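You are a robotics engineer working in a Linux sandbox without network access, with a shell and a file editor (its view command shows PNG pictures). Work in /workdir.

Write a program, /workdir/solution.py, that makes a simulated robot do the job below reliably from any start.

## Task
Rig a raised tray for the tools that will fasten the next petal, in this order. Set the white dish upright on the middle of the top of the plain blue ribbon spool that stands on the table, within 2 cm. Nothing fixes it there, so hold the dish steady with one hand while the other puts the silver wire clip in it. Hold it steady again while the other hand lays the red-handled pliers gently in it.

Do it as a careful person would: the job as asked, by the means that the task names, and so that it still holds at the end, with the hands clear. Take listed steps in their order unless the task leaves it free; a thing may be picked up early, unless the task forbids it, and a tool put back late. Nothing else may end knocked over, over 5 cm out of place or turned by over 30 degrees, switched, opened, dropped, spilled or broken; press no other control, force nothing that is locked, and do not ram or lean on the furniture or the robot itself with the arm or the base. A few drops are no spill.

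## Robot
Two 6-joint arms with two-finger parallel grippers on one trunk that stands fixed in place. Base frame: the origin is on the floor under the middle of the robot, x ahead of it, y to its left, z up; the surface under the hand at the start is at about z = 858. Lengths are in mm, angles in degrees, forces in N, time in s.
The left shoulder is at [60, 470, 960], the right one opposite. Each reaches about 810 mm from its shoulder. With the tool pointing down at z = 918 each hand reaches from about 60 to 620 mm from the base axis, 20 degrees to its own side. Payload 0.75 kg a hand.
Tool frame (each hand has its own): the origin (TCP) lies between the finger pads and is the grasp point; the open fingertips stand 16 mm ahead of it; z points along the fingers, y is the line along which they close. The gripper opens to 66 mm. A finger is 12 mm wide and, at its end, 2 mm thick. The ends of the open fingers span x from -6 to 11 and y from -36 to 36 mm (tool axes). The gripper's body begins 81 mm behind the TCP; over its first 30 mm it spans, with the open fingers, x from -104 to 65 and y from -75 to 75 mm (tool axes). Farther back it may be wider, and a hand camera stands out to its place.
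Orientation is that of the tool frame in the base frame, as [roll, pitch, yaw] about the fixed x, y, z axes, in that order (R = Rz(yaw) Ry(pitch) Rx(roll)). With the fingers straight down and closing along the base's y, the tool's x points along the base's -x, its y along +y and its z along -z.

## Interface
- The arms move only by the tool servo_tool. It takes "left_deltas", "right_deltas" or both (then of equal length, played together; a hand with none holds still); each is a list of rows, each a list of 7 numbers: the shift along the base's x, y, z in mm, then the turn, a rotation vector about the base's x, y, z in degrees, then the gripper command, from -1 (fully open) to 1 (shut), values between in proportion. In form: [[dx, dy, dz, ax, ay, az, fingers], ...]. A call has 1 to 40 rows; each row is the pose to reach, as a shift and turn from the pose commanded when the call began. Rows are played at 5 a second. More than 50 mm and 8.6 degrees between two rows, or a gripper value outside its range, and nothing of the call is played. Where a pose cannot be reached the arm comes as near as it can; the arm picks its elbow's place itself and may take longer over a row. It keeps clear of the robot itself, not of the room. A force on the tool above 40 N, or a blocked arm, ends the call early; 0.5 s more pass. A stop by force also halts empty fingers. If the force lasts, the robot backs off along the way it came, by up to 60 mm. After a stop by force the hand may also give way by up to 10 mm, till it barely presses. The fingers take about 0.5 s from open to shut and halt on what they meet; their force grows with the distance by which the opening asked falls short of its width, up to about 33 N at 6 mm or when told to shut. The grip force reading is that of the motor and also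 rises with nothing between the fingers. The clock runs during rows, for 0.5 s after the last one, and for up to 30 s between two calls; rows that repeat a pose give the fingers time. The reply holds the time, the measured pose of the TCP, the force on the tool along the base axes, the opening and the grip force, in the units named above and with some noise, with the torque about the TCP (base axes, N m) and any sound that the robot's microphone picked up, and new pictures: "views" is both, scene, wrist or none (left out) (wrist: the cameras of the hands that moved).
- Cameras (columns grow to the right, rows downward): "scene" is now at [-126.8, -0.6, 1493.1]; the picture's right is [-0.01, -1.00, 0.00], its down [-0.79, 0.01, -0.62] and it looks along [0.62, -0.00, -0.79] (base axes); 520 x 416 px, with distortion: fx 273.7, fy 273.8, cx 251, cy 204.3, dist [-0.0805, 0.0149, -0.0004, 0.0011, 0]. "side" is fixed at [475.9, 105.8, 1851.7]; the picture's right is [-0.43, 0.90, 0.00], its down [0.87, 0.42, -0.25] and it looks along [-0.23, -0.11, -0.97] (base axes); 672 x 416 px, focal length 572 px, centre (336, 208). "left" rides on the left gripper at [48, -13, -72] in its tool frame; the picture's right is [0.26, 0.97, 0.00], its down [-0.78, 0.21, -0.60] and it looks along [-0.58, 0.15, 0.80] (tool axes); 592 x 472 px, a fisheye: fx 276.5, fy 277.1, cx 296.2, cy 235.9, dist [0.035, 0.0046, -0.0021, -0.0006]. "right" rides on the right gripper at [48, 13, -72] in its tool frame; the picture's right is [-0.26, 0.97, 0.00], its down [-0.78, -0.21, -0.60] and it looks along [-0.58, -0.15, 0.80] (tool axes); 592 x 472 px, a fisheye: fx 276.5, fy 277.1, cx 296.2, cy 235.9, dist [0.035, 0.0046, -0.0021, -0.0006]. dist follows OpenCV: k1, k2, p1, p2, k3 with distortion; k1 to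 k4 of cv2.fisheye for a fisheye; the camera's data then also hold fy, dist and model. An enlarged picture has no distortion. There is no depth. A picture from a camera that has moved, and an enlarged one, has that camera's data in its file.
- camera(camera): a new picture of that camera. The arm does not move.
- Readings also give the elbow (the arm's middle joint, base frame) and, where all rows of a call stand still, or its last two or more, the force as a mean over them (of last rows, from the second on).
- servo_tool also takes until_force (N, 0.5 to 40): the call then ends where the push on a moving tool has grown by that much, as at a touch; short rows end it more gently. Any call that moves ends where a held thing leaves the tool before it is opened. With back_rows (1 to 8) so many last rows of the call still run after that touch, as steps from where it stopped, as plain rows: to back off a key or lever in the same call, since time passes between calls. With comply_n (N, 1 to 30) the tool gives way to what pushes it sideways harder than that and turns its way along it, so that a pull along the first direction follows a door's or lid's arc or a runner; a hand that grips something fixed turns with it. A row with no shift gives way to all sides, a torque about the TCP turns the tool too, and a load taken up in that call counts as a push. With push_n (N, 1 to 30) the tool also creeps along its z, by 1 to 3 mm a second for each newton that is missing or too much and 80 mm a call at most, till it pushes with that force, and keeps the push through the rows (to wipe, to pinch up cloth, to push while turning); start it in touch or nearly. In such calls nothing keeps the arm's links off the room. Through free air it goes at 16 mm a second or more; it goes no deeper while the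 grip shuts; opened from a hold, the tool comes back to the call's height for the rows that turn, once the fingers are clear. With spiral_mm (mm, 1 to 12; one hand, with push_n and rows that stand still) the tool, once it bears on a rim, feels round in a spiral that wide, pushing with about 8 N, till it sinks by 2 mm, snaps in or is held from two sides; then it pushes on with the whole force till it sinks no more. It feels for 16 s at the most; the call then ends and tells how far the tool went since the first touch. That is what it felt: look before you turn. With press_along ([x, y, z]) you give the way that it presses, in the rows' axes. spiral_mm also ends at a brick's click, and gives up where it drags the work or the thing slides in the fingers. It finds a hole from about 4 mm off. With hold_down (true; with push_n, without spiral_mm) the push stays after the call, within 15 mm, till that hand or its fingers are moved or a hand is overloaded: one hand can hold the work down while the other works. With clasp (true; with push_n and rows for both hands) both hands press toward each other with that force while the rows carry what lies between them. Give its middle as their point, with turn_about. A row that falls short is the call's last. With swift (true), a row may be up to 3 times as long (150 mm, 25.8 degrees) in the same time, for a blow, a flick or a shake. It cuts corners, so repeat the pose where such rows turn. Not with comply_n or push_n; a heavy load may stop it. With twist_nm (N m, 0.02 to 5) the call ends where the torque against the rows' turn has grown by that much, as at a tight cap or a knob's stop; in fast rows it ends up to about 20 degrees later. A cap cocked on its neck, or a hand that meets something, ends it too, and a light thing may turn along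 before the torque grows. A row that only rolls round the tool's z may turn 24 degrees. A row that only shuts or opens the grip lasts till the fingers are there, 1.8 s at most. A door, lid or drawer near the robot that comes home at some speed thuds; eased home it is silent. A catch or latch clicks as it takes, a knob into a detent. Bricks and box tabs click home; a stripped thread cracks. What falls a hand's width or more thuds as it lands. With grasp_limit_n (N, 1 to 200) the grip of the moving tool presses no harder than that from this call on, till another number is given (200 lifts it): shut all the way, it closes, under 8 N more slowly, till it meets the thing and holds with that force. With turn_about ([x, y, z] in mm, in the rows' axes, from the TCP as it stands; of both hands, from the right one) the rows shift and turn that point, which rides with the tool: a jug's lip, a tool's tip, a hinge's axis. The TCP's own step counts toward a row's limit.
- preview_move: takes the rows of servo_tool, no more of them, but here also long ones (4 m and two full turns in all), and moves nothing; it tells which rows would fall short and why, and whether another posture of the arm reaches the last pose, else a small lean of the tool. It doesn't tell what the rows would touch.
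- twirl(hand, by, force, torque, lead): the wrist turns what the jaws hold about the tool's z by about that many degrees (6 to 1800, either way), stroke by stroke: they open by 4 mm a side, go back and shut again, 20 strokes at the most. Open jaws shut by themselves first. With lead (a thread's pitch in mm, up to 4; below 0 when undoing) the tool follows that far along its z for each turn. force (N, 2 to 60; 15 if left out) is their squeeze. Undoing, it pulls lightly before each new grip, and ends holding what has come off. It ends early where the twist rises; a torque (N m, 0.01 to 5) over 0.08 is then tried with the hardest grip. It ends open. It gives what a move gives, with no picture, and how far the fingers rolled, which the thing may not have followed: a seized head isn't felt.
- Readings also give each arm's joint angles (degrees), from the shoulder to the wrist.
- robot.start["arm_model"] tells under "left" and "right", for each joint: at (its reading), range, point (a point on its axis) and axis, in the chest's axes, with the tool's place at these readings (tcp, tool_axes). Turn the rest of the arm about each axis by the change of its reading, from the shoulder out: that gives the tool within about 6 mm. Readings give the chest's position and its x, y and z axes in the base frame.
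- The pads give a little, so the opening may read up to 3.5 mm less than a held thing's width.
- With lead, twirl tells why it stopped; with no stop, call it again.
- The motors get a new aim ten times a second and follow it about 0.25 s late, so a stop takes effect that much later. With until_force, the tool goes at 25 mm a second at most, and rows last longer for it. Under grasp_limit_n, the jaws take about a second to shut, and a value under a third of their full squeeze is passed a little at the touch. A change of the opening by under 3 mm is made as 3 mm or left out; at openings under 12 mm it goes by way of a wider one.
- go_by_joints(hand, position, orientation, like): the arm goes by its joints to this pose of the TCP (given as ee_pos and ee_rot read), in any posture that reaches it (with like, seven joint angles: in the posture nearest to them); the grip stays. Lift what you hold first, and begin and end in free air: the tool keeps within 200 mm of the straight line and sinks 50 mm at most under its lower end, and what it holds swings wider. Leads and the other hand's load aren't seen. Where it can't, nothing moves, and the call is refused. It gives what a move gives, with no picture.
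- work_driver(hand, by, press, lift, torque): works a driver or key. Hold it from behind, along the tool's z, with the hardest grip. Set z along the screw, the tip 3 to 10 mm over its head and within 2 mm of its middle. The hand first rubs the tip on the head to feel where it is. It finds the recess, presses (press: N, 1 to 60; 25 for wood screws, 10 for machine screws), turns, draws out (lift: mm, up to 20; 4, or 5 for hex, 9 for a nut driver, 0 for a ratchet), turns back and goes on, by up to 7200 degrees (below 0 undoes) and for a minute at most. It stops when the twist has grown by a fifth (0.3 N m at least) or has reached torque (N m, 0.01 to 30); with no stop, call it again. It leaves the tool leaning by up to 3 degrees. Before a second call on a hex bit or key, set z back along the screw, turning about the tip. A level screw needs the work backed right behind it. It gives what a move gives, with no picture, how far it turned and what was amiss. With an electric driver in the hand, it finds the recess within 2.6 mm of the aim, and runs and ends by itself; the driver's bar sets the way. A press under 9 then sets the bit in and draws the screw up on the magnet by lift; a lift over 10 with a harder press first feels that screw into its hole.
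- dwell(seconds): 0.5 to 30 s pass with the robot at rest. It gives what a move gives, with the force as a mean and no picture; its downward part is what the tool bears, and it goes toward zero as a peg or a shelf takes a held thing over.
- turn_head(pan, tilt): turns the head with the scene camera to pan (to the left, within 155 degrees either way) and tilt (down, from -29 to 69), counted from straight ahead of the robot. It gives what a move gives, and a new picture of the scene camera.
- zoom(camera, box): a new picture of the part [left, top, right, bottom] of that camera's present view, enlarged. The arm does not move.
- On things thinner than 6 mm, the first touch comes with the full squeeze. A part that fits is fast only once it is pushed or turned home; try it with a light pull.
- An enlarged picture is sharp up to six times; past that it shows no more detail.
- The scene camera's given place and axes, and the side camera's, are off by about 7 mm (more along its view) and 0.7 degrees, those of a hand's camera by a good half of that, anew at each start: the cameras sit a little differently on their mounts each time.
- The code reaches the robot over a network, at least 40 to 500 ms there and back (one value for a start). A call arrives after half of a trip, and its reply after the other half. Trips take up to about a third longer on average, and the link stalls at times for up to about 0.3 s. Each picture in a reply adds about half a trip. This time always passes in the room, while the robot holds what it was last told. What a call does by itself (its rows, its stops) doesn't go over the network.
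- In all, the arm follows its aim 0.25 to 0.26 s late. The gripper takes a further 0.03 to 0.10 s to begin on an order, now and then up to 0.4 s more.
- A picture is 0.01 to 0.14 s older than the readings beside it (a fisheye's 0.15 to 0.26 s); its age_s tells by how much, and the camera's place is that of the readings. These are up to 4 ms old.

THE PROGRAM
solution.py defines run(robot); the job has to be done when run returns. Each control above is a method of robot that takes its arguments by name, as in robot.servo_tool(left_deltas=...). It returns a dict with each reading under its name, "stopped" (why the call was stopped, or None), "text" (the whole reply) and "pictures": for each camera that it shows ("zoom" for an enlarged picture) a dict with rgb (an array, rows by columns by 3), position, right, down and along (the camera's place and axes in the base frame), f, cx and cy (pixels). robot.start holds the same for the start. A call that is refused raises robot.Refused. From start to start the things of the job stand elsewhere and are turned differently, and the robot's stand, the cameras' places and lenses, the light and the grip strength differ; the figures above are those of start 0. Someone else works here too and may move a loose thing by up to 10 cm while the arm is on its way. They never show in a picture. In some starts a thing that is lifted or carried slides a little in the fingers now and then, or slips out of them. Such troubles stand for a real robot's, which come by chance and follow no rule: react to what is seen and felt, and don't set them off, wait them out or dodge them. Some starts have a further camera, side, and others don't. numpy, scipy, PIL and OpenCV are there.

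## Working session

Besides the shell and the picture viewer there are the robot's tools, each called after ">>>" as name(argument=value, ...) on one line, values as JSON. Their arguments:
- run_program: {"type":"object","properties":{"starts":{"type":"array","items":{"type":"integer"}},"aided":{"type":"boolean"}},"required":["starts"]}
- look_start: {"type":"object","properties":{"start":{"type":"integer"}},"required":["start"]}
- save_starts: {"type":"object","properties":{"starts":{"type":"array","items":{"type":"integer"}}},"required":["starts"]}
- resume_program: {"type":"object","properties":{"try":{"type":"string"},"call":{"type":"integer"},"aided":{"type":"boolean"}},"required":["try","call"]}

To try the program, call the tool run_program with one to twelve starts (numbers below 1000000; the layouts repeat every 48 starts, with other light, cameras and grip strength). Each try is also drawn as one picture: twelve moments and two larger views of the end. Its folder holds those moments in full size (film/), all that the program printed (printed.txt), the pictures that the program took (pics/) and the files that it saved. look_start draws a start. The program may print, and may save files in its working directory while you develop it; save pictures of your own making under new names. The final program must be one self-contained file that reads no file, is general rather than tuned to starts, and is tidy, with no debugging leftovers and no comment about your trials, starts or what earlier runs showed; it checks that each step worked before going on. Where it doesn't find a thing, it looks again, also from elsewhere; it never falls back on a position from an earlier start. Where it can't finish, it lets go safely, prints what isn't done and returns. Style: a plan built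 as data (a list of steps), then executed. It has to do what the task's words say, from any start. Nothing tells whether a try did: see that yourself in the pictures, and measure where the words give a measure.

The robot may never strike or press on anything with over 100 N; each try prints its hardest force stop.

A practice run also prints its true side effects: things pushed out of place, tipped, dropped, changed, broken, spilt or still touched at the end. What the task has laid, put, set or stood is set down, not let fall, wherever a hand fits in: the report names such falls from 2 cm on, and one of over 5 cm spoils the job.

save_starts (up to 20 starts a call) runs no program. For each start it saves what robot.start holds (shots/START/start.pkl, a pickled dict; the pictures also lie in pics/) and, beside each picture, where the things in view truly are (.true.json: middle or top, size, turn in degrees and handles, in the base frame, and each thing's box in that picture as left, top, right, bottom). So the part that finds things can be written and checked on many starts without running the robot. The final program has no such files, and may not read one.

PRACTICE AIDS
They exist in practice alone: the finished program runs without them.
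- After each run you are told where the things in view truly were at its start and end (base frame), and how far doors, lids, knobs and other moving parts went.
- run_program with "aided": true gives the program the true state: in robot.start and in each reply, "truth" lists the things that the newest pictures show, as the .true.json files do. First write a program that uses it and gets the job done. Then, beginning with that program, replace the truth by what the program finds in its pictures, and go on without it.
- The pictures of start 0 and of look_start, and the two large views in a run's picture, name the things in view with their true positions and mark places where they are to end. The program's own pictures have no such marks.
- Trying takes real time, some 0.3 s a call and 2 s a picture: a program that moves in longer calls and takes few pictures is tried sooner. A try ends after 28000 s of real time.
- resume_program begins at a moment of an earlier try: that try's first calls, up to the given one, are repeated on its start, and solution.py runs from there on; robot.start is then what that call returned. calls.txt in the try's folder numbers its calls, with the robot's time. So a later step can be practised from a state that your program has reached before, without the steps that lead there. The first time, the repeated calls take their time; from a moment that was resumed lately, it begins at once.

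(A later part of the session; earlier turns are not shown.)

```bash
cd /workdir; ls; wc -l src/*.py; cat src/10_geometry.py src/20_view.py src/30_round.py
```

```text
an1.py
an10.py
an11.py
an12.py
an13.py
an14.py
an2.py
an3.py
an4.py
an5.py
an6.py
an7.py
an8.py
an9.py
base.py
build.sh
cal0.pkl
cal2.pkl
cal5.pkl
dev.py
ed.py
exp1.py
exp2.py
exp3.py
exp4.py
exp5.py
fing.pkl
mont.py
p0.txt
p1.txt
pics
runs
shots
solution.py
src
src_011
start0
summ.py
t1.py
t2.py
t3.py
t4.py
t5.py
t6.py
v
  120 src/10_geometry.py
  119 src/20_view.py
  160 src/30_round.py
  125 src/40_tools.py
  293 src/50_arm.py
  215 src/60_plan.py
  198 src/70_room.py
  336 src/80_job.py
  108 src/dev_common.py
 1674 total
from collections import namedtuple
from copy import copy
from functools import partial
from itertools import dropwhile, product

import cv2
import numpy as np
from scipy.ndimage import map_coordinates
from scipy.optimize import least_squares, minimize
from scipy.spatial.distance import cdist
from scipy.spatial.transform import Rotation

# ----------------------------------------------------------------------------
# Sizes (mm) and geometry
# ----------------------------------------------------------------------------
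TABLE = 858.0
WORK_MIDDLE, WORK_HALF = np.array([410.0, 0.0, TABLE]), np.array([200.0, 470.0])
SPOOL_RADIUS, SPOOL_HEIGHT, SPOOL_FLANGE, SPOOL_BORE = 50.0, 68.0, 2.0, 12.8
DISH_RADIUS, DISH_HEIGHT, DISH_FLOOR = 55.0, 33.0, 4.0
FINGERTIP, PAD_MIDDLE, FULL_OPENING = 16.0, 2.5, 66.0

UP = np.array([0.0, 0.0, 1.0])
TOOL_DOWN = np.diag([-1.0, 1.0, -1.0])


class Trouble(Exception):
    """A step did not work out."""


def turn(vector):
    """Rotation matrix of a rotation vector in degrees."""
    return Rotation.from_rotvec(np.radians(vector)).as_matrix()


def turn_vector(matrix):
    return np.degrees(Rotation.from_matrix(matrix).as_rotvec())


def turn_between(a, b):
    """Shortest rotation vector that takes the unit vector a to b."""
    axis = np.cross(a, b)
    size = np.linalg.norm(axis)
    return axis / max(size, 1e-9) * np.degrees(np.arctan2(size, np.dot(a, b)))


def heading(degrees):
    """Level unit vector(s) at the given azimuth(s)."""
    a = np.radians(degrees)
    return np.stack([np.cos(a), np.sin(a), np.zeros_like(a)], -1)


def azimuth(vector):
    return np.degrees(np.arctan2(vector[1], vector[0]))


def wrap(degrees):
    return (degrees + 180.0) % 360.0 - 180.0


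def unit(vectors):
    return vectors / np.maximum(np.linalg.norm(vectors, axis=-1, keepdims=True), 1e-9)


def level_distance(a, b):
    return float(np.hypot(a[0] - b[0], a[1] - b[1]))


class Pose(namedtuple("Pose", "p R")):
    """Position and axes (columns of R) of a frame."""

    def __matmul__(self, other):
        return Pose(self.p + self.R @ other.p, self.R @ other.R)

    def inverse(self):
        return Pose(-self.R.T @ self.p, self.R.T)

    def apply(self, points):
        return np.asarray(points, float) @ self.R.T + self.p

    def shifted(self, shift):
        return Pose(self.p + shift, self.R)

    def backed(self, distance):
        """The frame drawn back along its own z."""
        return self.shifted(-distance * self.R[:, 2])

    def nudged(self, change):
        """The frame after a shift and a turn about its origin, given as six numbers."""
        return Pose(self.p + change[:3], turn(change[3:]) @ self.R)

    def way_to(self, other):
        """The six numbers that nudge this frame onto another."""
        return np.r_[other.p - self.p, turn_vector(other.R @ self.R.T)]

    @property
    def yaw(self):
        return float(azimuth(self.R[:, 0]))

    @property
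    def tilt(self):
        return float(np.degrees(np.arccos(np.clip(self.R[2, 2], -1.0, 1.0))))


def upright(position, yaw=0.0):
    return Pose(np.asarray(position, float), turn(UP * yaw))


def on_table(position, yaw=0.0, height=0.0):
    return upright([position[0], position[1], TABLE + height], yaw)


def turned(vector):
    return Pose(np.zeros(3), turn(vector))


def tool_axes(yaw, lean=0.0, toward=0.0):
    """Fingers down at this yaw, then the wrist leant toward an azimuth."""
    return turn(heading(toward + 90.0) * lean) @ turn(UP * yaw) @ TOOL_DOWN


# ----------------------------------------------------------------------------
# Pictures
# ----------------------------------------------------------------------------
class View:
    """A picture with its camera; `correction` maps the camera's given frame to the room."""

    def __init__(self, picture, correction=None):
        self.rgb = np.asarray(picture["rgb"], np.float32)
        self.free = np.full(self.rgb.shape[:2], 255, np.uint8)
        u, _, vt = np.linalg.svd(np.array([picture[k] for k in ("right", "down", "along")], float).T)
        self.pose = Pose(np.array(picture["position"], float), u @ vt)
        if correction is not None:
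            self.pose = correction @ self.pose
        self.focal = np.array([picture["f"], picture.get("fy", picture["f"])], float)
        self.centre = np.array([picture["cx"], picture["cy"]], float)
        self.model = picture.get("model")
        self.dist = picture.get("dist")

    def project(self, points):
        x, y, z = np.moveaxis((np.asarray(points, float) - self.pose.p) @ self.pose.R, -1, 0)
        k = self.dist
        if self.model == "fisheye":
            r = np.hypot(x, y) + 1e-9
            t = np.minimum(np.arctan2(r, z), 1.6)
            gain = t * np.polyval([k[3], k[2], k[1], k[0], 1.0], t * t) / r
            a, b = x * gain, y * gain
        else:
            z = np.maximum(z, 1.0)
            a, b = x / z, y / z
            if self.model == "radial":
                r2 = np.minimum(a * a + b * b, 4.0)
                gain = np.polyval([k[4], k[1], k[0], 1.0], r2)
                a, b = (a * gain + 2 * k[2] * a * b + k[3] * (r2 + 2 * a * a),
                        b * gain + 2 * k[3] * a * b + k[2] * (r2 + 2 * b * b))
        return np.stack([a, b], -1) * self.focal + self.centre

    def pixel_size(self, point):
        return float(np.linalg.norm(point - self.pose.p) / self.focal[0])

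    def cover(self, points):
        """Mark the hull of these points as not seen."""
        corners = np.clip(self.project(points), -5e3, 5e3).astype(np.int32)
        cv2.fillConvexPoly(self.free, cv2.convexHull(corners), 0)

    def hide(self, balls):
        """Mark what lies behind these balls (x, y, z, radius) as not seen."""
        for *middle, radius in balls:
            ray = np.array(middle) - self.pose.p
            if ray @ self.pose.R[:, 2] > radius:
                across = turn(turn_between(UP, unit(ray)))
                self.cover(middle + radius * heading(np.arange(0, 360, 30)) @ across.T)

    def without(self, hulls):
        """A copy of the view in which these hulls are not seen."""
        view = copy(self)
        view.free = self.free.copy()
        for points in hulls:
            view.cover(points)
        return view

    def read(self, pixels, image=None):
        """Colours at a grid of pixels, and which of them are seen."""
        pixels = np.ascontiguousarray(pixels, np.float32)
        values = cv2.remap(self.rgb if image is None else image, pixels, None, cv2.INTER_LINEAR,
                           borderMode=cv2.BORDER_REPLICATE)
        return values, cv2.remap(self.free, pixels, None, cv2.INTER_LINEAR) > 250


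class Map:
    """What some views show of a plane (the x-y plane of `frame`), on a grid of `cell` mm."""

    def __init__(self, views, frame, half, cell):
        xs, ys = (np.arange(-h, h + cell, cell) for h in np.broadcast_to(half, 2))
        self.frame, self.cell = frame, cell
        self.points = frame.apply(np.stack(np.meshgrid(xs, ys, [0.0], indexing="ij"), -1)[:, :, 0])
        total = np.zeros(self.points.shape, np.float32)
        weight = np.zeros(total.shape[:2], np.float32)
        for view in views:
            blur = 0.4 * cell / view.pixel_size(frame.p)
            image = cv2.GaussianBlur(view.rgb, (0, 0), blur) if blur > 0.5 else view.rgb
            colours, seen = view.read(view.project(self.points), image)
            share = np.minimum(cv2.distanceTransform(seen.astype(np.uint8), cv2.DIST_L1, 3), 30.0)
            total += colours * share[..., None]
            weight += share
        self.rgb = total / np.maximum(weight, 1e-6)[..., None]
        self.seen = cv2.erode((weight > 0).astype(np.uint8), np.ones((5, 5), np.uint8)) > 0

    def peaks(self, score, count, spacing):
        """Grid indices of the highest well-separated scores."""
        score = score.copy()
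        reach = int(spacing / self.cell)
        for _ in range(count):
            i, j = np.unravel_index(np.argmax(score), score.shape)
            yield i, j
            score[max(i - reach, 0):i + reach + 1, max(j - reach, 0):j + reach + 1] = -np.inf


def most_central(views, point):
    return min(views, key=lambda view: np.linalg.norm(view.project(point) - np.array(view.free.shape[::-1]) / 2))


def onto_level(view, point, height):
    """Where the line of sight to a point passes this height."""
    ray = point - view.pose.p
    return point + ray * (height - point[2]) / ray[2]


def brightness(rgb):
    return np.log(rgb.mean(-1) + 12.0)


def blueness(rgb):
    return np.clip(4.0 * (rgb[..., 2] - rgb[..., :2].max(-1)) / (rgb[..., 2] + 15.0) - 0.6, 0.0, 1.0)


def redness(rgb):
    return np.clip(4.0 * (rgb[..., 0] - rgb[..., 1:].max(-1)) / (rgb[..., 0] + 20.0) - 0.7, 0.0, 1.0)


# ----------------------------------------------------------------------------
# Finding the spool and the dish: both have their origin in the middle of the foot
# ----------------------------------------------------------------------------
def circle_centres(plane, radius, count):
    """The likeliest middles of circles of about this radius in a map."""
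    grey = cv2.GaussianBlur(brightness(plane.rgb), (0, 0), 1.0)
    gx, gy = np.gradient(grey)
    gain = plane.seen / (gx * gx + gy * gy + 0.012 ** 2)
    steps = np.arange(-int(1.2 * radius / plane.cell), int(1.2 * radius / plane.cell) + 1) * plane.cell
    x, y = np.meshgrid(steps, steps, indexing="ij")
    r = np.hypot(x, y) + 1e-6
    scores = []
    for scale in (0.94, 0.97, 1.0, 1.03, 1.06):
        ring = np.exp(-0.5 * ((r - radius * scale) / plane.cell) ** 2)
        ring /= ring.sum() * r * r
        scores.append(sum(cv2.filter2D(a * gain, -1, b * ring, borderType=cv2.BORDER_CONSTANT)
                          for a, b in ((gx * gx - gy * gy, x * x - y * y), (2 * gx * gy, 2 * x * y))))
    score = np.max(scores, 0)
    return [plane.points[ij] for ij in plane.peaks(score, count, 14.0) if score[ij] > 0.2]


def ring_outline(radius, height, normals):
    """Points of a level circle, their outward directions, and their tangents."""
    return np.stack([normals * radius + UP * height, normals, np.cross(UP, normals)], 1)


def spool_outline(eye, covered=False):
    """Edges of the spool as seen from `eye` (in its own frame)."""
    normals = heading(np.arange(0.0, 360.0, 4.0))
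    facing = (normals @ eye - SPOOL_RADIUS) / np.linalg.norm(eye)
    near = normals[facing > 0.1]
    edges = [ring_outline(SPOOL_RADIUS, 0.0, near),
             ring_outline(SPOOL_RADIUS, SPOOL_HEIGHT - SPOOL_FLANGE, near)]
    if not covered:
        edges += [ring_outline(SPOOL_RADIUS, SPOOL_HEIGHT, normals[facing < 0.0]),
                  ring_outline(SPOOL_BORE, SPOOL_HEIGHT, normals[::3]) * [[1], [-1], [1]]]
    return np.concatenate(edges)


def dish_outline(eye):
    return ring_outline(DISH_RADIUS, DISH_HEIGHT, heading(np.arange(0.0, 360.0, 3.0)))


def fit_outline(view, pose, outline, tilt_slack=4.0):
    """Move `pose` till its outline lies on edges of the picture. Returns it and the share that does."""
    slack = np.array([30.0, 30.0, 30.0, tilt_slack, tilt_slack, 0.0])
    grey = cv2.GaussianBlur(view.rgb.mean(-1), (0, 0), 0.7)
    pixel = view.pixel_size(pose.p)
    change = np.zeros(6)
    for search in (7.0, 4.0, 2.5, 1.3, 1.3):
        now = pose.nudged(change)
        edges = outline(now.inverse().apply(view.pose.p))
        if len(edges) < 12:
            return pose, 0.0
        points = edges[:, 0]
        at, out, along = (view.project(now.apply(points + d)) for d in (0.0, edges[:, 1], edges[:, 2]))
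        normals = unit((along - at)[:, ::-1] * [1, -1])
        normals *= np.sign(np.sum(normals * (out - at), 1))[:, None]
        reach = max(search / pixel, 2.0)
        steps = np.arange(-reach - 1.0, reach + 1.25, 0.25)
        profile, seen = view.read(at[:, None] + steps[:, None] * normals[:, None], grey)
        drop = (profile[:, :-8] - profile[:, 8:]) / (profile.max(1, keepdims=True) + 12.0)
        strength = np.maximum(drop, -0.5 * drop)
        best = np.argmax(strength * np.exp(-0.5 * (steps[4:-4] / reach) ** 2), 1)
        weight = np.clip(strength[np.arange(len(best)), best] / 0.04 - 0.3, 0.0, 1.0) * seen.all(1)
        found = at + steps[4:-4][best][:, None] * normals
        spread = max(0.15 * reach, 0.4)

        def misses(x):
            return np.sum((view.project(pose.nudged(x * slack).apply(points)) - found) * normals, 1)

        def residuals(x):
            miss = misses(x) / spread
            return np.r_[weight * np.sign(miss) * np.sqrt(np.log1p(miss * miss)), 0.5 * x]

        x = least_squares(residuals, change / np.maximum(slack, 1e-9), max_nfev=15).x
        change = x * slack
    hit = (np.abs(misses(x)) < max(0.5 / pixel, 0.7)) & (weight > 0.3)
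    return pose.nudged(change), float(hit.sum() / max(seen.all(1).sum(), 0.65 * len(hit)))


def colours_on(view, pose, points):
    colours, seen = view.read(view.project(pose.apply(points))[None])
    return colours[seen]


def shows_ribbon(view, pose):
    facing = azimuth(pose.inverse().apply(view.pose.p)) + np.arange(-45.0, 46.0, 9.0)
    wall = np.concatenate([heading(facing) * (SPOOL_RADIUS - 2.0) + UP * z for z in (12.0, 25.0, 38.0)])
    colours = colours_on(view, pose, wall)
    return len(colours) > 6 and blueness(colours).mean() > 0.4


def shows_china(view, pose):
    """Whether the inside of a dish here would look white."""
    normals = heading(np.arange(0.0, 360.0, 10.0))
    colours = colours_on(view, pose, np.concatenate([normals * r + UP * DISH_HEIGHT for r in (30.0, 45.0)]))
    if len(colours) < 20:
        return False
    middle = np.median(colours, 0)
    return middle.mean() > 70.0 and np.ptp(middle) < 0.25 * middle.max()


def find_round(views, frame, half, radius, height, outline, looks_right):
    """The best-fitting round thing whose foot stands on the plane of `frame`, or None."""
    lift = frame.R[:, 2] * height
    best, best_share = None, 0.5
    for middle in circle_centres(Map(views, frame.shifted(lift), half, 1.5), radius, 4):
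        guess = Pose(middle - lift, frame.R)
        view = most_central(views, middle)
        if looks_right(view, guess):
            pose, share = fit_outline(view, guess, outline)
            if share > best_share and abs((pose.p - guess.p) @ frame.R[:, 2]) < 28.0:
                best, best_share = pose, share
    return best


def find_bare_spool(views, frame, half):
    return find_round(views, frame, half, SPOOL_RADIUS, SPOOL_HEIGHT, spool_outline, shows_ribbon)


def find_dish(views, frame, half):
    return find_round(views, frame, half, DISH_RADIUS, DISH_HEIGHT, dish_outline, shows_china)


def follow_dish(view, expected, tilt_slack):
    """The dish where it is about expected, or None."""
    starts = [expected] + [expected.shifted(7.0 * heading(toward)) for toward in (0.0, 90.0, 180.0, 270.0)]
    fits = [fit_outline(view, start, dish_outline, tilt_slack) for start in starts]
    fits = [(share, pose) for pose, share in fits if share > 0.5 and np.linalg.norm(pose.p - expected.p) < 22.0
            and np.linalg.norm(expected.way_to(pose)[3:]) < 3.0 * tilt_slack and shows_china(view, pose)]
    return max(fits, key=lambda fit: fit[0])[1] if fits else None


def find_covered_spool(view, frame, half):
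    """The spool by its blue wall alone, within `half` mm of `frame`, or None."""
    steps = np.arange(-half, half + 1.0, 2.5)
    feet = frame.apply([(x, y, 0.0) for x in steps for y in steps])
    toward = view.pose.p - feet
    facing = np.degrees(np.arctan2(toward[:, 1], toward[:, 0]))[:, None]
    edge = np.degrees(np.arccos(np.minimum(SPOOL_RADIUS / np.linalg.norm(toward[:, :2], axis=1), 0.9)))[:, None]
    blue = cv2.GaussianBlur(blueness(view.rgb), (0, 0), 1.5)

    def blue_at(samples):
        across, radius, height = np.transpose(samples)
        points = feet[:, None] + heading(facing + edge * across) * radius[:, None] + UP * height[:, None]
        values, seen = view.read(view.project(points), blue)
        return np.sum(values * seen, 1) / np.maximum(seen.sum(1), 0.3 * len(samples))

    fan = np.linspace(-0.8, 0.8, 9)
    wall = [(a, SPOOL_RADIUS - 2.0, z) for a in fan for z in (6.0, 20.0, 40.0, 54.0, 60.0)]
    around = [(a, SPOOL_RADIUS + 2.0, z) for a in fan for z in (-4.0, SPOOL_HEIGHT + 4.0)]
    around += [(a, SPOOL_RADIUS + 4.0, z) for a in (-1.0, 1.0) for z in (10.0, 25.0, 40.0, 55.0)]
    score = blue_at(wall) - blue_at(around)
    if score.max() < 0.3:
        return None
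    pose, share = fit_outline(view, Pose(feet[np.argmax(score)], frame.R), partial(spool_outline, covered=True), 0.3)
    return pose if share > 0.3 else None
```

```bash
cd /workdir; cat src/40_tools.py src/50_arm.py
```

```text
# ----------------------------------------------------------------------------
# Finding the clip and the pliers: origin at the hinge, x toward the jaws
# ----------------------------------------------------------------------------
CLIP_HALF_HEIGHT, PLIERS_HALF_HEIGHT, PLIERS_NOSE, PLIERS_NECK = 5.5, 6.5, 36.0, -21.0
WIRE_LINE = np.array([(-29, 7.2), (0, 3.9), (0, 0), (0, 3.9), (25.5, 4.5), (31.5, 0)], float)
HANDLE_LINE = np.array([(-10, 15.5), (-10, 9), (-19, 10.3), (-29, 13.5), (-39, 19.5), (-49, 26.5),
                        (-58, 29.5), (-68, 30.3), (-78, 31)], float)


def rod_cover(line, radius, x, y, softness):
    """How far points of a tool's plane are covered by a rod along this line or its mirror image, from 0 to 1."""
    points = np.stack([x, np.abs(y)], -1)[..., None, :] - line[:-1]
    runs = np.diff(line, axis=0)
    share = np.clip(np.sum(points * runs, -1) / np.sum(runs * runs, -1), 0.0, 1.0)
    distance = np.linalg.norm(points - share[..., None] * runs, axis=-1).min(-1)
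    return 0.5 + 0.5 * np.tanh((radius - distance) / softness)


wire_cover = partial(rod_cover, WIRE_LINE, 2.2)
handle_cover = partial(rod_cover, HANDLE_LINE, 5.3)


def matches(plane, image, cover, reach, softness, count):
    """The poses, with their scores, at which a shape covers most of a map's image and has least of it around."""
    steps = np.arange(-int(reach / plane.cell), int(reach / plane.cell) + 1) * plane.cell
    x, y = np.meshgrid(steps, steps, indexing="ij")
    best, best_yaw = np.full(image.shape, -np.inf), np.zeros(image.shape)
    for yaw in np.arange(0.0, 360.0, 6.0):
        c, s, _ = heading(yaw)
        inside, near = (cover(c * x + s * y, c * y - s * x, blur) for blur in (softness, 6.0 * softness))
        around = np.maximum(near - inside - 0.05, 0.0)
        score = cv2.filter2D(image, -1, inside / inside.sum() - around / around.sum(), borderType=cv2.BORDER_CONSTANT)
        best_yaw[score > best] = yaw
        best = np.maximum(best, score)
    return [(Pose(plane.points[ij], plane.frame.R @ turn(UP * best_yaw[ij])), float(best[ij]))
            for ij in plane.peaks(best, count, reach / 2)]


def fit_pliers(view, pose, slack, squeeze=0.0):
    """Move the pliers, squeezed by so many degrees, till their handles cover the picture's red.

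    `slack` is how far the pose may be off in its six degrees of freedom. Returns the pose and the match.
    """
    x, y = (grid.ravel() for grid in np.meshgrid(np.arange(-92.0, 4.0, 2.0), np.arange(-45.0, 46.0, 2.0)))
    near = handle_cover(x, y, 4.0) > 0.015
    x, y = x[near], y[near]
    c, s, _ = heading(np.sign(y) * squeeze / 2).T
    points = np.c_[c * x - s * y, s * x + c * y, np.zeros_like(x)]
    red = redness(view.rgb)
    pixel = view.pixel_size(pose.apply([-40.0, 0.0, 0.0]))
    change = np.zeros(6)

    def pixels(values):
        return view.project(pose.nudged(values * slack).apply(points))[None]

    for softness in (5.0, 2.5, 1.3):
        image = cv2.GaussianBlur(red, (0, 0), max(0.8 * softness / pixel, 0.5))
        cover = handle_cover(x, y, softness)
        seen = view.read(pixels(change))[1][0]

        def residuals(values):
            at = pixels(values)[0, :, ::-1].T
            return np.r_[(map_coordinates(image, at, order=1, mode="nearest") - cover) * seen, 0.3 * values]

        change = least_squares(residuals, change, max_nfev=25).x
    found = view.read(pixels(change), image)[0][0] * seen
    match = np.sum(found * cover) / np.sqrt(np.sum(found ** 2) * np.sum(cover ** 2) + 1e-9)
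    return pose.nudged(change * slack), float(match)


def find_pliers(views, frame, half):
    """The pliers lying on the plane of `frame`, or None."""
    plane = Map(views, frame.shifted(frame.R[:, 2] * PLIERS_HALF_HEIGHT), half, 2.5)
    [(guess, score)] = matches(plane, redness(plane.rgb) * plane.seen, handle_cover, 100.0, 2.0, 1)
    if score < 0.2:
        return None
    view = most_central(views, guess.apply([-30.0, 0.0, 0.0]))
    pose, match = fit_pliers(view, guess, [8.0, 8.0, 10.0 if view.model == "fisheye" else 0.0, 0.0, 0.0, 8.0])
    return pose if match > 0.78 else None


def wire_map(plane):
    """How much each cell stands out from its surroundings as thin colourless wire does, from 0 to 1."""
    size = int(11.0 / plane.cell) | 1
    ground = cv2.medianBlur(np.clip(plane.rgb, 0, 255).astype(np.uint8), size).astype(np.float32)
    difference = np.abs(plane.rgb - ground).mean(-1) / (ground.mean(-1) + 25.0)
    coloured = cv2.dilate(np.maximum(redness(plane.rgb), blueness(plane.rgb)), np.ones((size, size), np.uint8))
    return np.clip(difference / 0.25 - 0.15, 0.0, 1.0) * plane.seen * (coloured < 0.6)


def clip_likeness(plane, wire, pose):
    """By how much each quarter of a clip at this pose, as far as it is seen, stands out from the ground beside it."""
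    x, y, _ = np.moveaxis(pose.inverse().apply(plane.points), -1, 0)
    near = (np.abs(x) < 50.0) & (np.abs(y) < 22.0) & plane.seen
    x, y, wire = x[near], y[near], wire[near]
    inside = wire_cover(x, y, 1.0)
    quarters = [inside * (end * x > 6.0) * (side * y > 0.0) for end, side in product((-1, 1), repeat=2)]
    seen = [np.average(wire, weights=part) for part in quarters if part.sum() * plane.cell ** 2 > 30.0]
    beside = (np.abs(x) > 37.0) | (np.abs(y) > 13.0)
    return min(seen) - 2.0 * wire[beside].mean() if len(seen) > 2 and beside.any() else 0.0


def find_clip(views, frame, half):
    """The clip lying on the plane of `frame`, or None."""
    plane = Map(views, frame.shifted(frame.R[:, 2] * CLIP_HALF_HEIGHT), half, 1.0)
    wire = wire_map(plane)
    rated = [(score + clip_likeness(plane, wire, pose), pose) for pose, score in matches(plane, wire, wire_cover, 44.0, 1.2, 6)]
    merit, pose = max(rated, key=lambda pair: pair[0])
    return pose if merit > 0.42 else None


def shows_clip_in(view, dish):
    """Whether there is wire on the dish's white floor."""
    plane = Map([view], dish.shifted(UP * (DISH_FLOOR + CLIP_HALF_HEIGHT)), 60.0, 0.7)
    inside = np.linalg.norm(plane.points - plane.frame.p, axis=-1) < 30.0
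    return float(np.sum(wire_map(plane) * inside)) * plane.cell ** 2 > 40.0


def shows_pliers_in(view, dish):
    """Whether the pliers' handles begin well inside the dish's rim."""
    plane = Map([view], dish.shifted(UP * DISH_HEIGHT), 60.0, 1.0)
    inside = np.linalg.norm(plane.points - plane.frame.p, axis=-1) < 44.0
    return float(np.sum(redness(plane.rgb) * inside)) * plane.cell ** 2 > 250.0


# ----------------------------------------------------------------------------
# The arms
# ----------------------------------------------------------------------------
NO_BALLS = np.zeros((0, 4))
FINGER_BALLS = np.array([  # x, y beyond the half opening, z, radius
    (4, 2, 11, 6), (3, 5, 1, 9), (2, 8, -12, 12), (-6, 13, -28, 11), (10, 13, -28, 11),
    (-12, 16, -48, 13), (16, 16, -48, 13), (-8, 17, -66, 13), (9, 17, -66, 13)], float)
FINGER_EDGE = np.array([(16.6, 19.2, -22.3), (9.6, 0.1, 16.4), (-0.5, -0.2, 15.8), (-15.8, 4.1, -26.0)])
BODY_BALLS = np.array(
    [(0, y, -90, 23) for y in (-60, -40, -20, 0, 20, 40, 60)]
    + [(-15, 0, -115, 32), (-55, 0, -125, 22), (0, 0, -152, 35), (0, 0, -192, 40)], float)
BLOCK_BALLS = np.array([(-90, -14, -120, 28), (-90, 14, -120, 28)], float)
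FOREARM_RADIUS = 36.0
DRIVEN_JOINTS = [0, 1, 3, 4, 5, 6]
TOUCH_FORCE = 2.0
FRICTION_LAG = np.array([0.14, 1.0, 0.42, 0.18, 0.2, 0.16])  # degrees by which a moving joint trails its command

Load = namedtuple("Load", "pose balls home")  # its pose in the tool's frame; the hand's pose when it was taken


def place_balls(pose, balls):
    return np.c_[pose.apply(balls[:, :3]), balls[:, 3]]


def gap_between(a, b):
    if not len(a) or not len(b):
        return np.inf
    return float((cdist(a[:, :3], b[:, :3]) - a[:, 3:] - b[:, 3]).min())


def gap_to_pillar(balls, middle, radius, top):
    out = np.hypot(balls[:, 0] - middle[0], balls[:, 1] - middle[1]) - radius
    over = balls[:, 2] - top
    distance = np.hypot(np.maximum(out, 0), np.maximum(over, 0)) + np.minimum(np.maximum(out, over), 0)
    return float((distance - balls[:, 3]).min())


def finger_offset(view, opening):
    """How far the fingers seem to be from their place in a view whose camera is given in the tool's frame."""
    line = np.vstack([np.linspace(a, b, count)[1:-1] for a, b, count in zip(FINGER_EDGE, FINGER_EDGE[1:], (14, 8, 14))])
    runs = np.repeat(np.diff(FINGER_EDGE, axis=0), (12, 6, 12), axis=0)
    points, runs = (np.vstack([part * [1, -1, 1], part]) for part in (line + [0, opening / 2, 0], 0.01 * runs))
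    outward = unit((view.project(points + runs) - view.project(points))[:, ::-1] * [1, -1])
    outward[len(line):] *= -1
    grid = np.array(list(product(np.arange(-10.0, 11.0), repeat=3)))
    offset = np.zeros(3)
    for cell, blur in ((1.3, 2.5), (0.25, 1.0)):
        slopes = np.dstack(np.gradient(cv2.GaussianBlur(brightness(view.rgb), (0, 0), blur))[::-1])
        tried = offset + cell * grid
        rises = np.sum(view.read(view.project(tried[:, None] + points), slopes)[0] * outward, -1)
        offset = tried[np.argmax(np.mean(rises / (np.abs(rises) + 0.12 / blur), 1))]
    return offset


class Arm:
    """One arm: its reach, its shape, and moves given as true poses of the tool."""

    def __init__(self, link, name):
        self.link, self.name = link, name
        model = link.robot.start["arm_model"][name]
        shoulder, elbow, wrist = (np.array(model["point"][i], float) for i in (1, 3, 5))
        self.shoulder = shoulder + link.readings["chest position"]
        self.side = np.sign(self.shoulder[1])
        self.upper_arm = np.linalg.norm(elbow - shoulder)
        self.forearm = np.linalg.norm(wrist - elbow)
        self.wrist = np.array(model["tool_axes"]) @ (wrist - model["tcp"])
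        chest = np.array(link.readings["chest position"], float)
        self.joint_zero, self.joint_axes, points = (
            np.array(model[key], float)[DRIVEN_JOINTS] for key in ("at", "axis", "point"))
        self.joint_points = points + chest
        self.tool_zero = Pose(chest + model["tcp"], Rotation.from_matrix(np.transpose(model["tool_axes"])).as_matrix())
        self.true_shift, self.true_turn = np.zeros(3), np.eye(3)
        self.camera_shift = np.zeros(3)
        self.lag = np.zeros(6)
        self.grip = -1.0
        self.other = None
        self.gauged = False
        self.load = None  # what the fingers carry
        self.way_out = None  # where to draw back to from a tight place

    def reading(self, key):
        return self.link.readings[f"{self.name}_{key}"]

    @property
    def read_pose(self):
        axes = Rotation.from_euler("xyz", self.reading("ee_rot"), degrees=True).as_matrix()
        return Pose(np.array(self.reading("ee_pos"), float), axes)

    @property
    def pose(self):
        read = self.read_pose
        return Pose(read.p + self.true_shift, self.true_turn @ read.R)

    @property
    def opening(self):
        return float(self.reading("grip_width"))

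    def as_read(self, pose):
        return Pose(pose.p - self.true_shift, self.true_turn.T @ pose.R)

    def correct(self, seen, true, swing=0.0):
        """Learn from a landmark that the hand's camera saw at `seen` and that is at `true`."""
        level = turn(UP * swing) @ turn(turn_between(seen.R[:, 2], true.R[:, 2]))
        pose = self.pose
        self.true_shift = self.true_shift + true.p + level @ (pose.p - seen.p) - pose.p
        self.true_turn = level @ self.true_turn

    def elbow(self, wrist):
        span = wrist - self.shoulder
        length = np.linalg.norm(span)
        along = (self.upper_arm ** 2 - self.forearm ** 2 + length ** 2) / (2 * length)
        rise = unit(UP - span * span[2] / length ** 2)
        return self.shoulder + span / length * along + rise * np.sqrt(max(self.upper_arm ** 2 - along ** 2, 0.0))

    def balls(self, pose=None, opening=None):
        """Balls that cover fingers (first), gripper and forearm."""
        pose = self.pose if pose is None else pose
        finger = FINGER_BALLS + [0, (self.opening if opening is None else opening) / 2, 0, 0]
        camera = np.array([(55, -13 * self.side, -84, 14), (32, -13 * self.side, -88, 9)])
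        hand = place_balls(pose, np.vstack([finger, finger * [1, -1, 1, 1], camera, BODY_BALLS, BLOCK_BALLS]))
        wrist = pose.apply(self.wrist)
        forearm = np.linspace(wrist, self.elbow(wrist), 8)[1:]
        return np.vstack([hand, np.c_[forearm, np.full(len(forearm), FOREARM_RADIUS)]])

    def shape(self, pose=None):
        """Balls that cover the arm and its load."""
        pose = self.pose if pose is None else pose
        carried = place_balls(pose @ self.load.pose, self.load.balls) if self.load else NO_BALLS
        return np.vstack([self.balls(pose), carried])

    def ease(self, pose):
        """How far a pose is from the limits of the arm, in mm or the like; below zero it is beyond them."""
        pose = self.as_read(pose)
        wrist = pose.apply(self.wrist)
        span = wrist - self.shoulder
        elbow = self.elbow(wrist)
        along = unit(wrist - elbow)
        hinge = np.cross(along, pose.R[:, 2])
        pitch = np.degrees(np.arctan2(np.linalg.norm(hinge), along @ pose.R[:, 2]))
        roll = np.degrees(np.arctan2(hinge @ pose.R[:, 0], hinge @ pose.R[:, 1]))
        forearm = np.c_[np.linspace(wrist, elbow, 12)[1:5], np.full(4, FOREARM_RADIUS)]
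        return min(self.upper_arm + self.forearm - 3.0 - np.linalg.norm(span), np.hypot(*span[:2]) - 130.0,
                   2.0 * (122.0 - pitch), 2.0 * (pitch - 20.0), 2.0 * (163.0 - abs(roll)),
                   2.0 * gap_between(place_balls(pose, BLOCK_BALLS), forearm))

    def unfold(self, pose):
        """A pose as wrist position, lean and yaw: numbers that can be blended without passing a joint's stop."""
        wrist = pose.apply(self.wrist)
        lean = turn_between(-UP, pose.R[:, 2])
        ahead = azimuth(wrist - self.shoulder)
        return np.r_[wrist, lean, ahead + wrap(azimuth(turn(-lean) @ -pose.R[:, 0]) - ahead)]

    def fold(self, numbers):
        axes = turn(numbers[3:6]) @ tool_axes(numbers[6])
        return Pose(numbers[:3] - axes @ self.wrist, axes)

    def path(self, start, goal, stride):
        """Poses from start to goal, at most about `stride` mm apart, closer at both ends."""
        a, b = self.unfold(start), self.unfold(goal)
        change = b - a
        length = max(np.linalg.norm(change[:3]) + 3.5 * np.linalg.norm(change[3:6]), 5.0 * np.linalg.norm(change[3:]))
        shares = 0.5 - 0.5 * np.cos(np.linspace(0.0, np.pi, int(1.6 * length / stride) + 3)[1:])
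        return [self.fold(a + change * share) for share in shares]

    def forward(self, joints):
        """The tool's pose as it would be read at these joint angles, and its Jacobian per degree."""
        chain = Pose(np.zeros(3), np.eye(3))
        axes, points = [], []
        for axis, point, swing in zip(self.joint_axes, self.joint_points,
                                      turn(self.joint_axes * (joints - self.joint_zero)[:, None])):
            axes.append(chain.R @ axis)
            points.append(chain.apply(point))
            chain = chain @ Pose(point - swing @ point, swing)
        tool = chain @ self.tool_zero
        return tool, np.c_[np.radians(np.cross(axes, tool.p - points)), axes].T

    def joints_at(self, pose, joints):
        """Joint angles near `joints` at which the tool is read at `pose`."""
        for _ in range(3):
            tool, jacobian = self.forward(joints)
            joints = joints + np.linalg.solve(jacobian.T @ jacobian + 1e-4 * np.eye(6), jacobian.T @ tool.way_to(pose))
        return joints

    @property
    def joints(self):
        return self.joints_at(self.read_pose, np.array(self.reading("joint angles"), float)[DRIVEN_JOINTS])

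    @property
    def resting_lag(self):
        return np.clip(self.lag, -FRICTION_LAG, FRICTION_LAG)

    def send(self, rows, **options):
        self.grip = rows[-1][-1]
        stopped = self.link.call("servo_tool", **{f"{self.name}_deltas": rows}, **options)["stopped"]
        if stopped:
            self.lag = np.zeros(6)
            raise Trouble(f"the {self.name} arm was stopped ({stopped})")

    def play(self, aims, grips=None):
        """Command these joint angles, row by row, and keep track of how far the joints trail."""
        origin = self.forward(self.joints + self.lag)[0]
        self.send([np.r_[origin.way_to(self.forward(aim)[0]), grip].tolist()
                   for aim, grip in zip(aims, grips or [self.grip] * len(aims))])
        self.lag = aims[-1] - self.joints

    def move(self, goal, stride=25.0):
        """Go to a pose through free air, leading each joint by what its friction holds back."""
        joints, lag = self.joints, self.resting_lag
        turning_point, travel, aims = joints, np.zeros(6), []
        for pose in self.path(self.pose, goal, stride):
            joints = self.joints_at(self.as_read(pose), joints)
            step = np.where(np.abs(joints - turning_point) > 0.08, joints - turning_point, 0.0)
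            travel = np.where(step * travel < 0, step, travel + step)
            turning_point = turning_point + step
            lag = np.where(step != 0, np.sign(step) * FRICTION_LAG, lag)
            aims.append(joints + lag)
        for first in range(0, len(aims), 39):
            part = aims[first:first + 39]
            self.play(part + part[-1:])
        self.lag = np.where(np.abs(travel) > 0.8, lag, self.resting_lag)

    def settle(self, goal, within=1.2, tries=3):
        """Work off what is left of the way to a pose."""
        for _ in range(tries):
            error = self.pose.way_to(goal)
            if max(np.linalg.norm(error[:3]), np.linalg.norm(error[3:])) < within:
                break
            self.move(goal, 8.0)

    def touch_down(self, limit):
        """Creep down till the tool bears lightly on something. Returns whether that happened within `limit` mm."""
        start, joints = self.pose, self.joints
        ahead = self.joints_at(self.as_read(start.shifted(-10.0 * UP)), joints) - joints
        for _ in range(12):
            height, force = self.pose.p[2], self.reading("ft_force")[2]
            self.send([[0.0] * 6 + [self.grip]] * 8, push_n=TOUCH_FORCE, press_along=[0.0, 0.0, -1.0])
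            self.lag = np.where(np.abs(ahead) > 0.15, np.sign(ahead) * FRICTION_LAG, self.resting_lag)
            if start.p[2] - self.pose.p[2] > limit:
                break
            if height - self.pose.p[2] < 0.8 and self.reading("ft_force")[2] < force + 2.5:
                return True
        return False

    def work_fingers(self, widths):
        """Ask for these openings, one row each, while the arm stands still."""
        grips = [float(np.clip(1.0 - 2.0 * width / FULL_OPENING, -1.0, 1.0)) for width in widths]
        self.play([self.joints + self.lag] * len(grips), grips)

    def set_opening(self, width):
        if abs(width - self.opening) > 2.0:
            self.work_fingers([width] * 4)

    def shut(self):
        self.work_fingers([*np.arange(self.opening - 5.0, 0.0, -5.0)] + [0.0] * 5)

    def open_gently(self, width):
        self.work_fingers([*np.repeat(np.arange(max(self.opening - 3.0, 12.0), width, 3.2), 2)] + [width] * 3)

    def gauge_camera(self, views):
        """Learn where the camera truly sits from views past the open fingers; returns the change, in the tool's frame."""
        blend = copy(views[-1])
        blend.rgb, blend.pose = np.mean([view.rgb for view in views], 0), self.pose.inverse() @ blend.pose
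        change = -finger_offset(blend, self.opening)
        self.camera_shift = self.camera_shift + change
        return change

    def look(self):
        """A picture of the hand's camera, without its dark corners, the fingers and the other arm."""
        picture = self.link.call("camera", camera=self.name)["pictures"][self.name]
        view = View(picture, self.pose @ upright(self.camera_shift) @ self.read_pose.inverse())
        view.hide(self.balls()[:2 * len(FINGER_BALLS)] + [0, 0, 0, 3.0])
        view.hide(self.other.balls() + [0, 0, 0, 4.0])
        rows, columns = np.indices(view.free.shape)
        view.free[np.hypot(columns - view.centre[0], rows - view.centre[1]) > 1.1 * view.focal[0]] = 0
        return view


class Link:
    """The robot and its newest readings."""

    def __init__(self, robot):
        self.robot = robot
        self.readings = dict(robot.start)

    def call(self, control, **arguments):
        try:
            reply = getattr(self.robot, control)(**arguments)
        except self.robot.Refused as refusal:
            raise Trouble(f"{control} was refused ({refusal})") from None
        self.readings.update(reply)
        return reply
```

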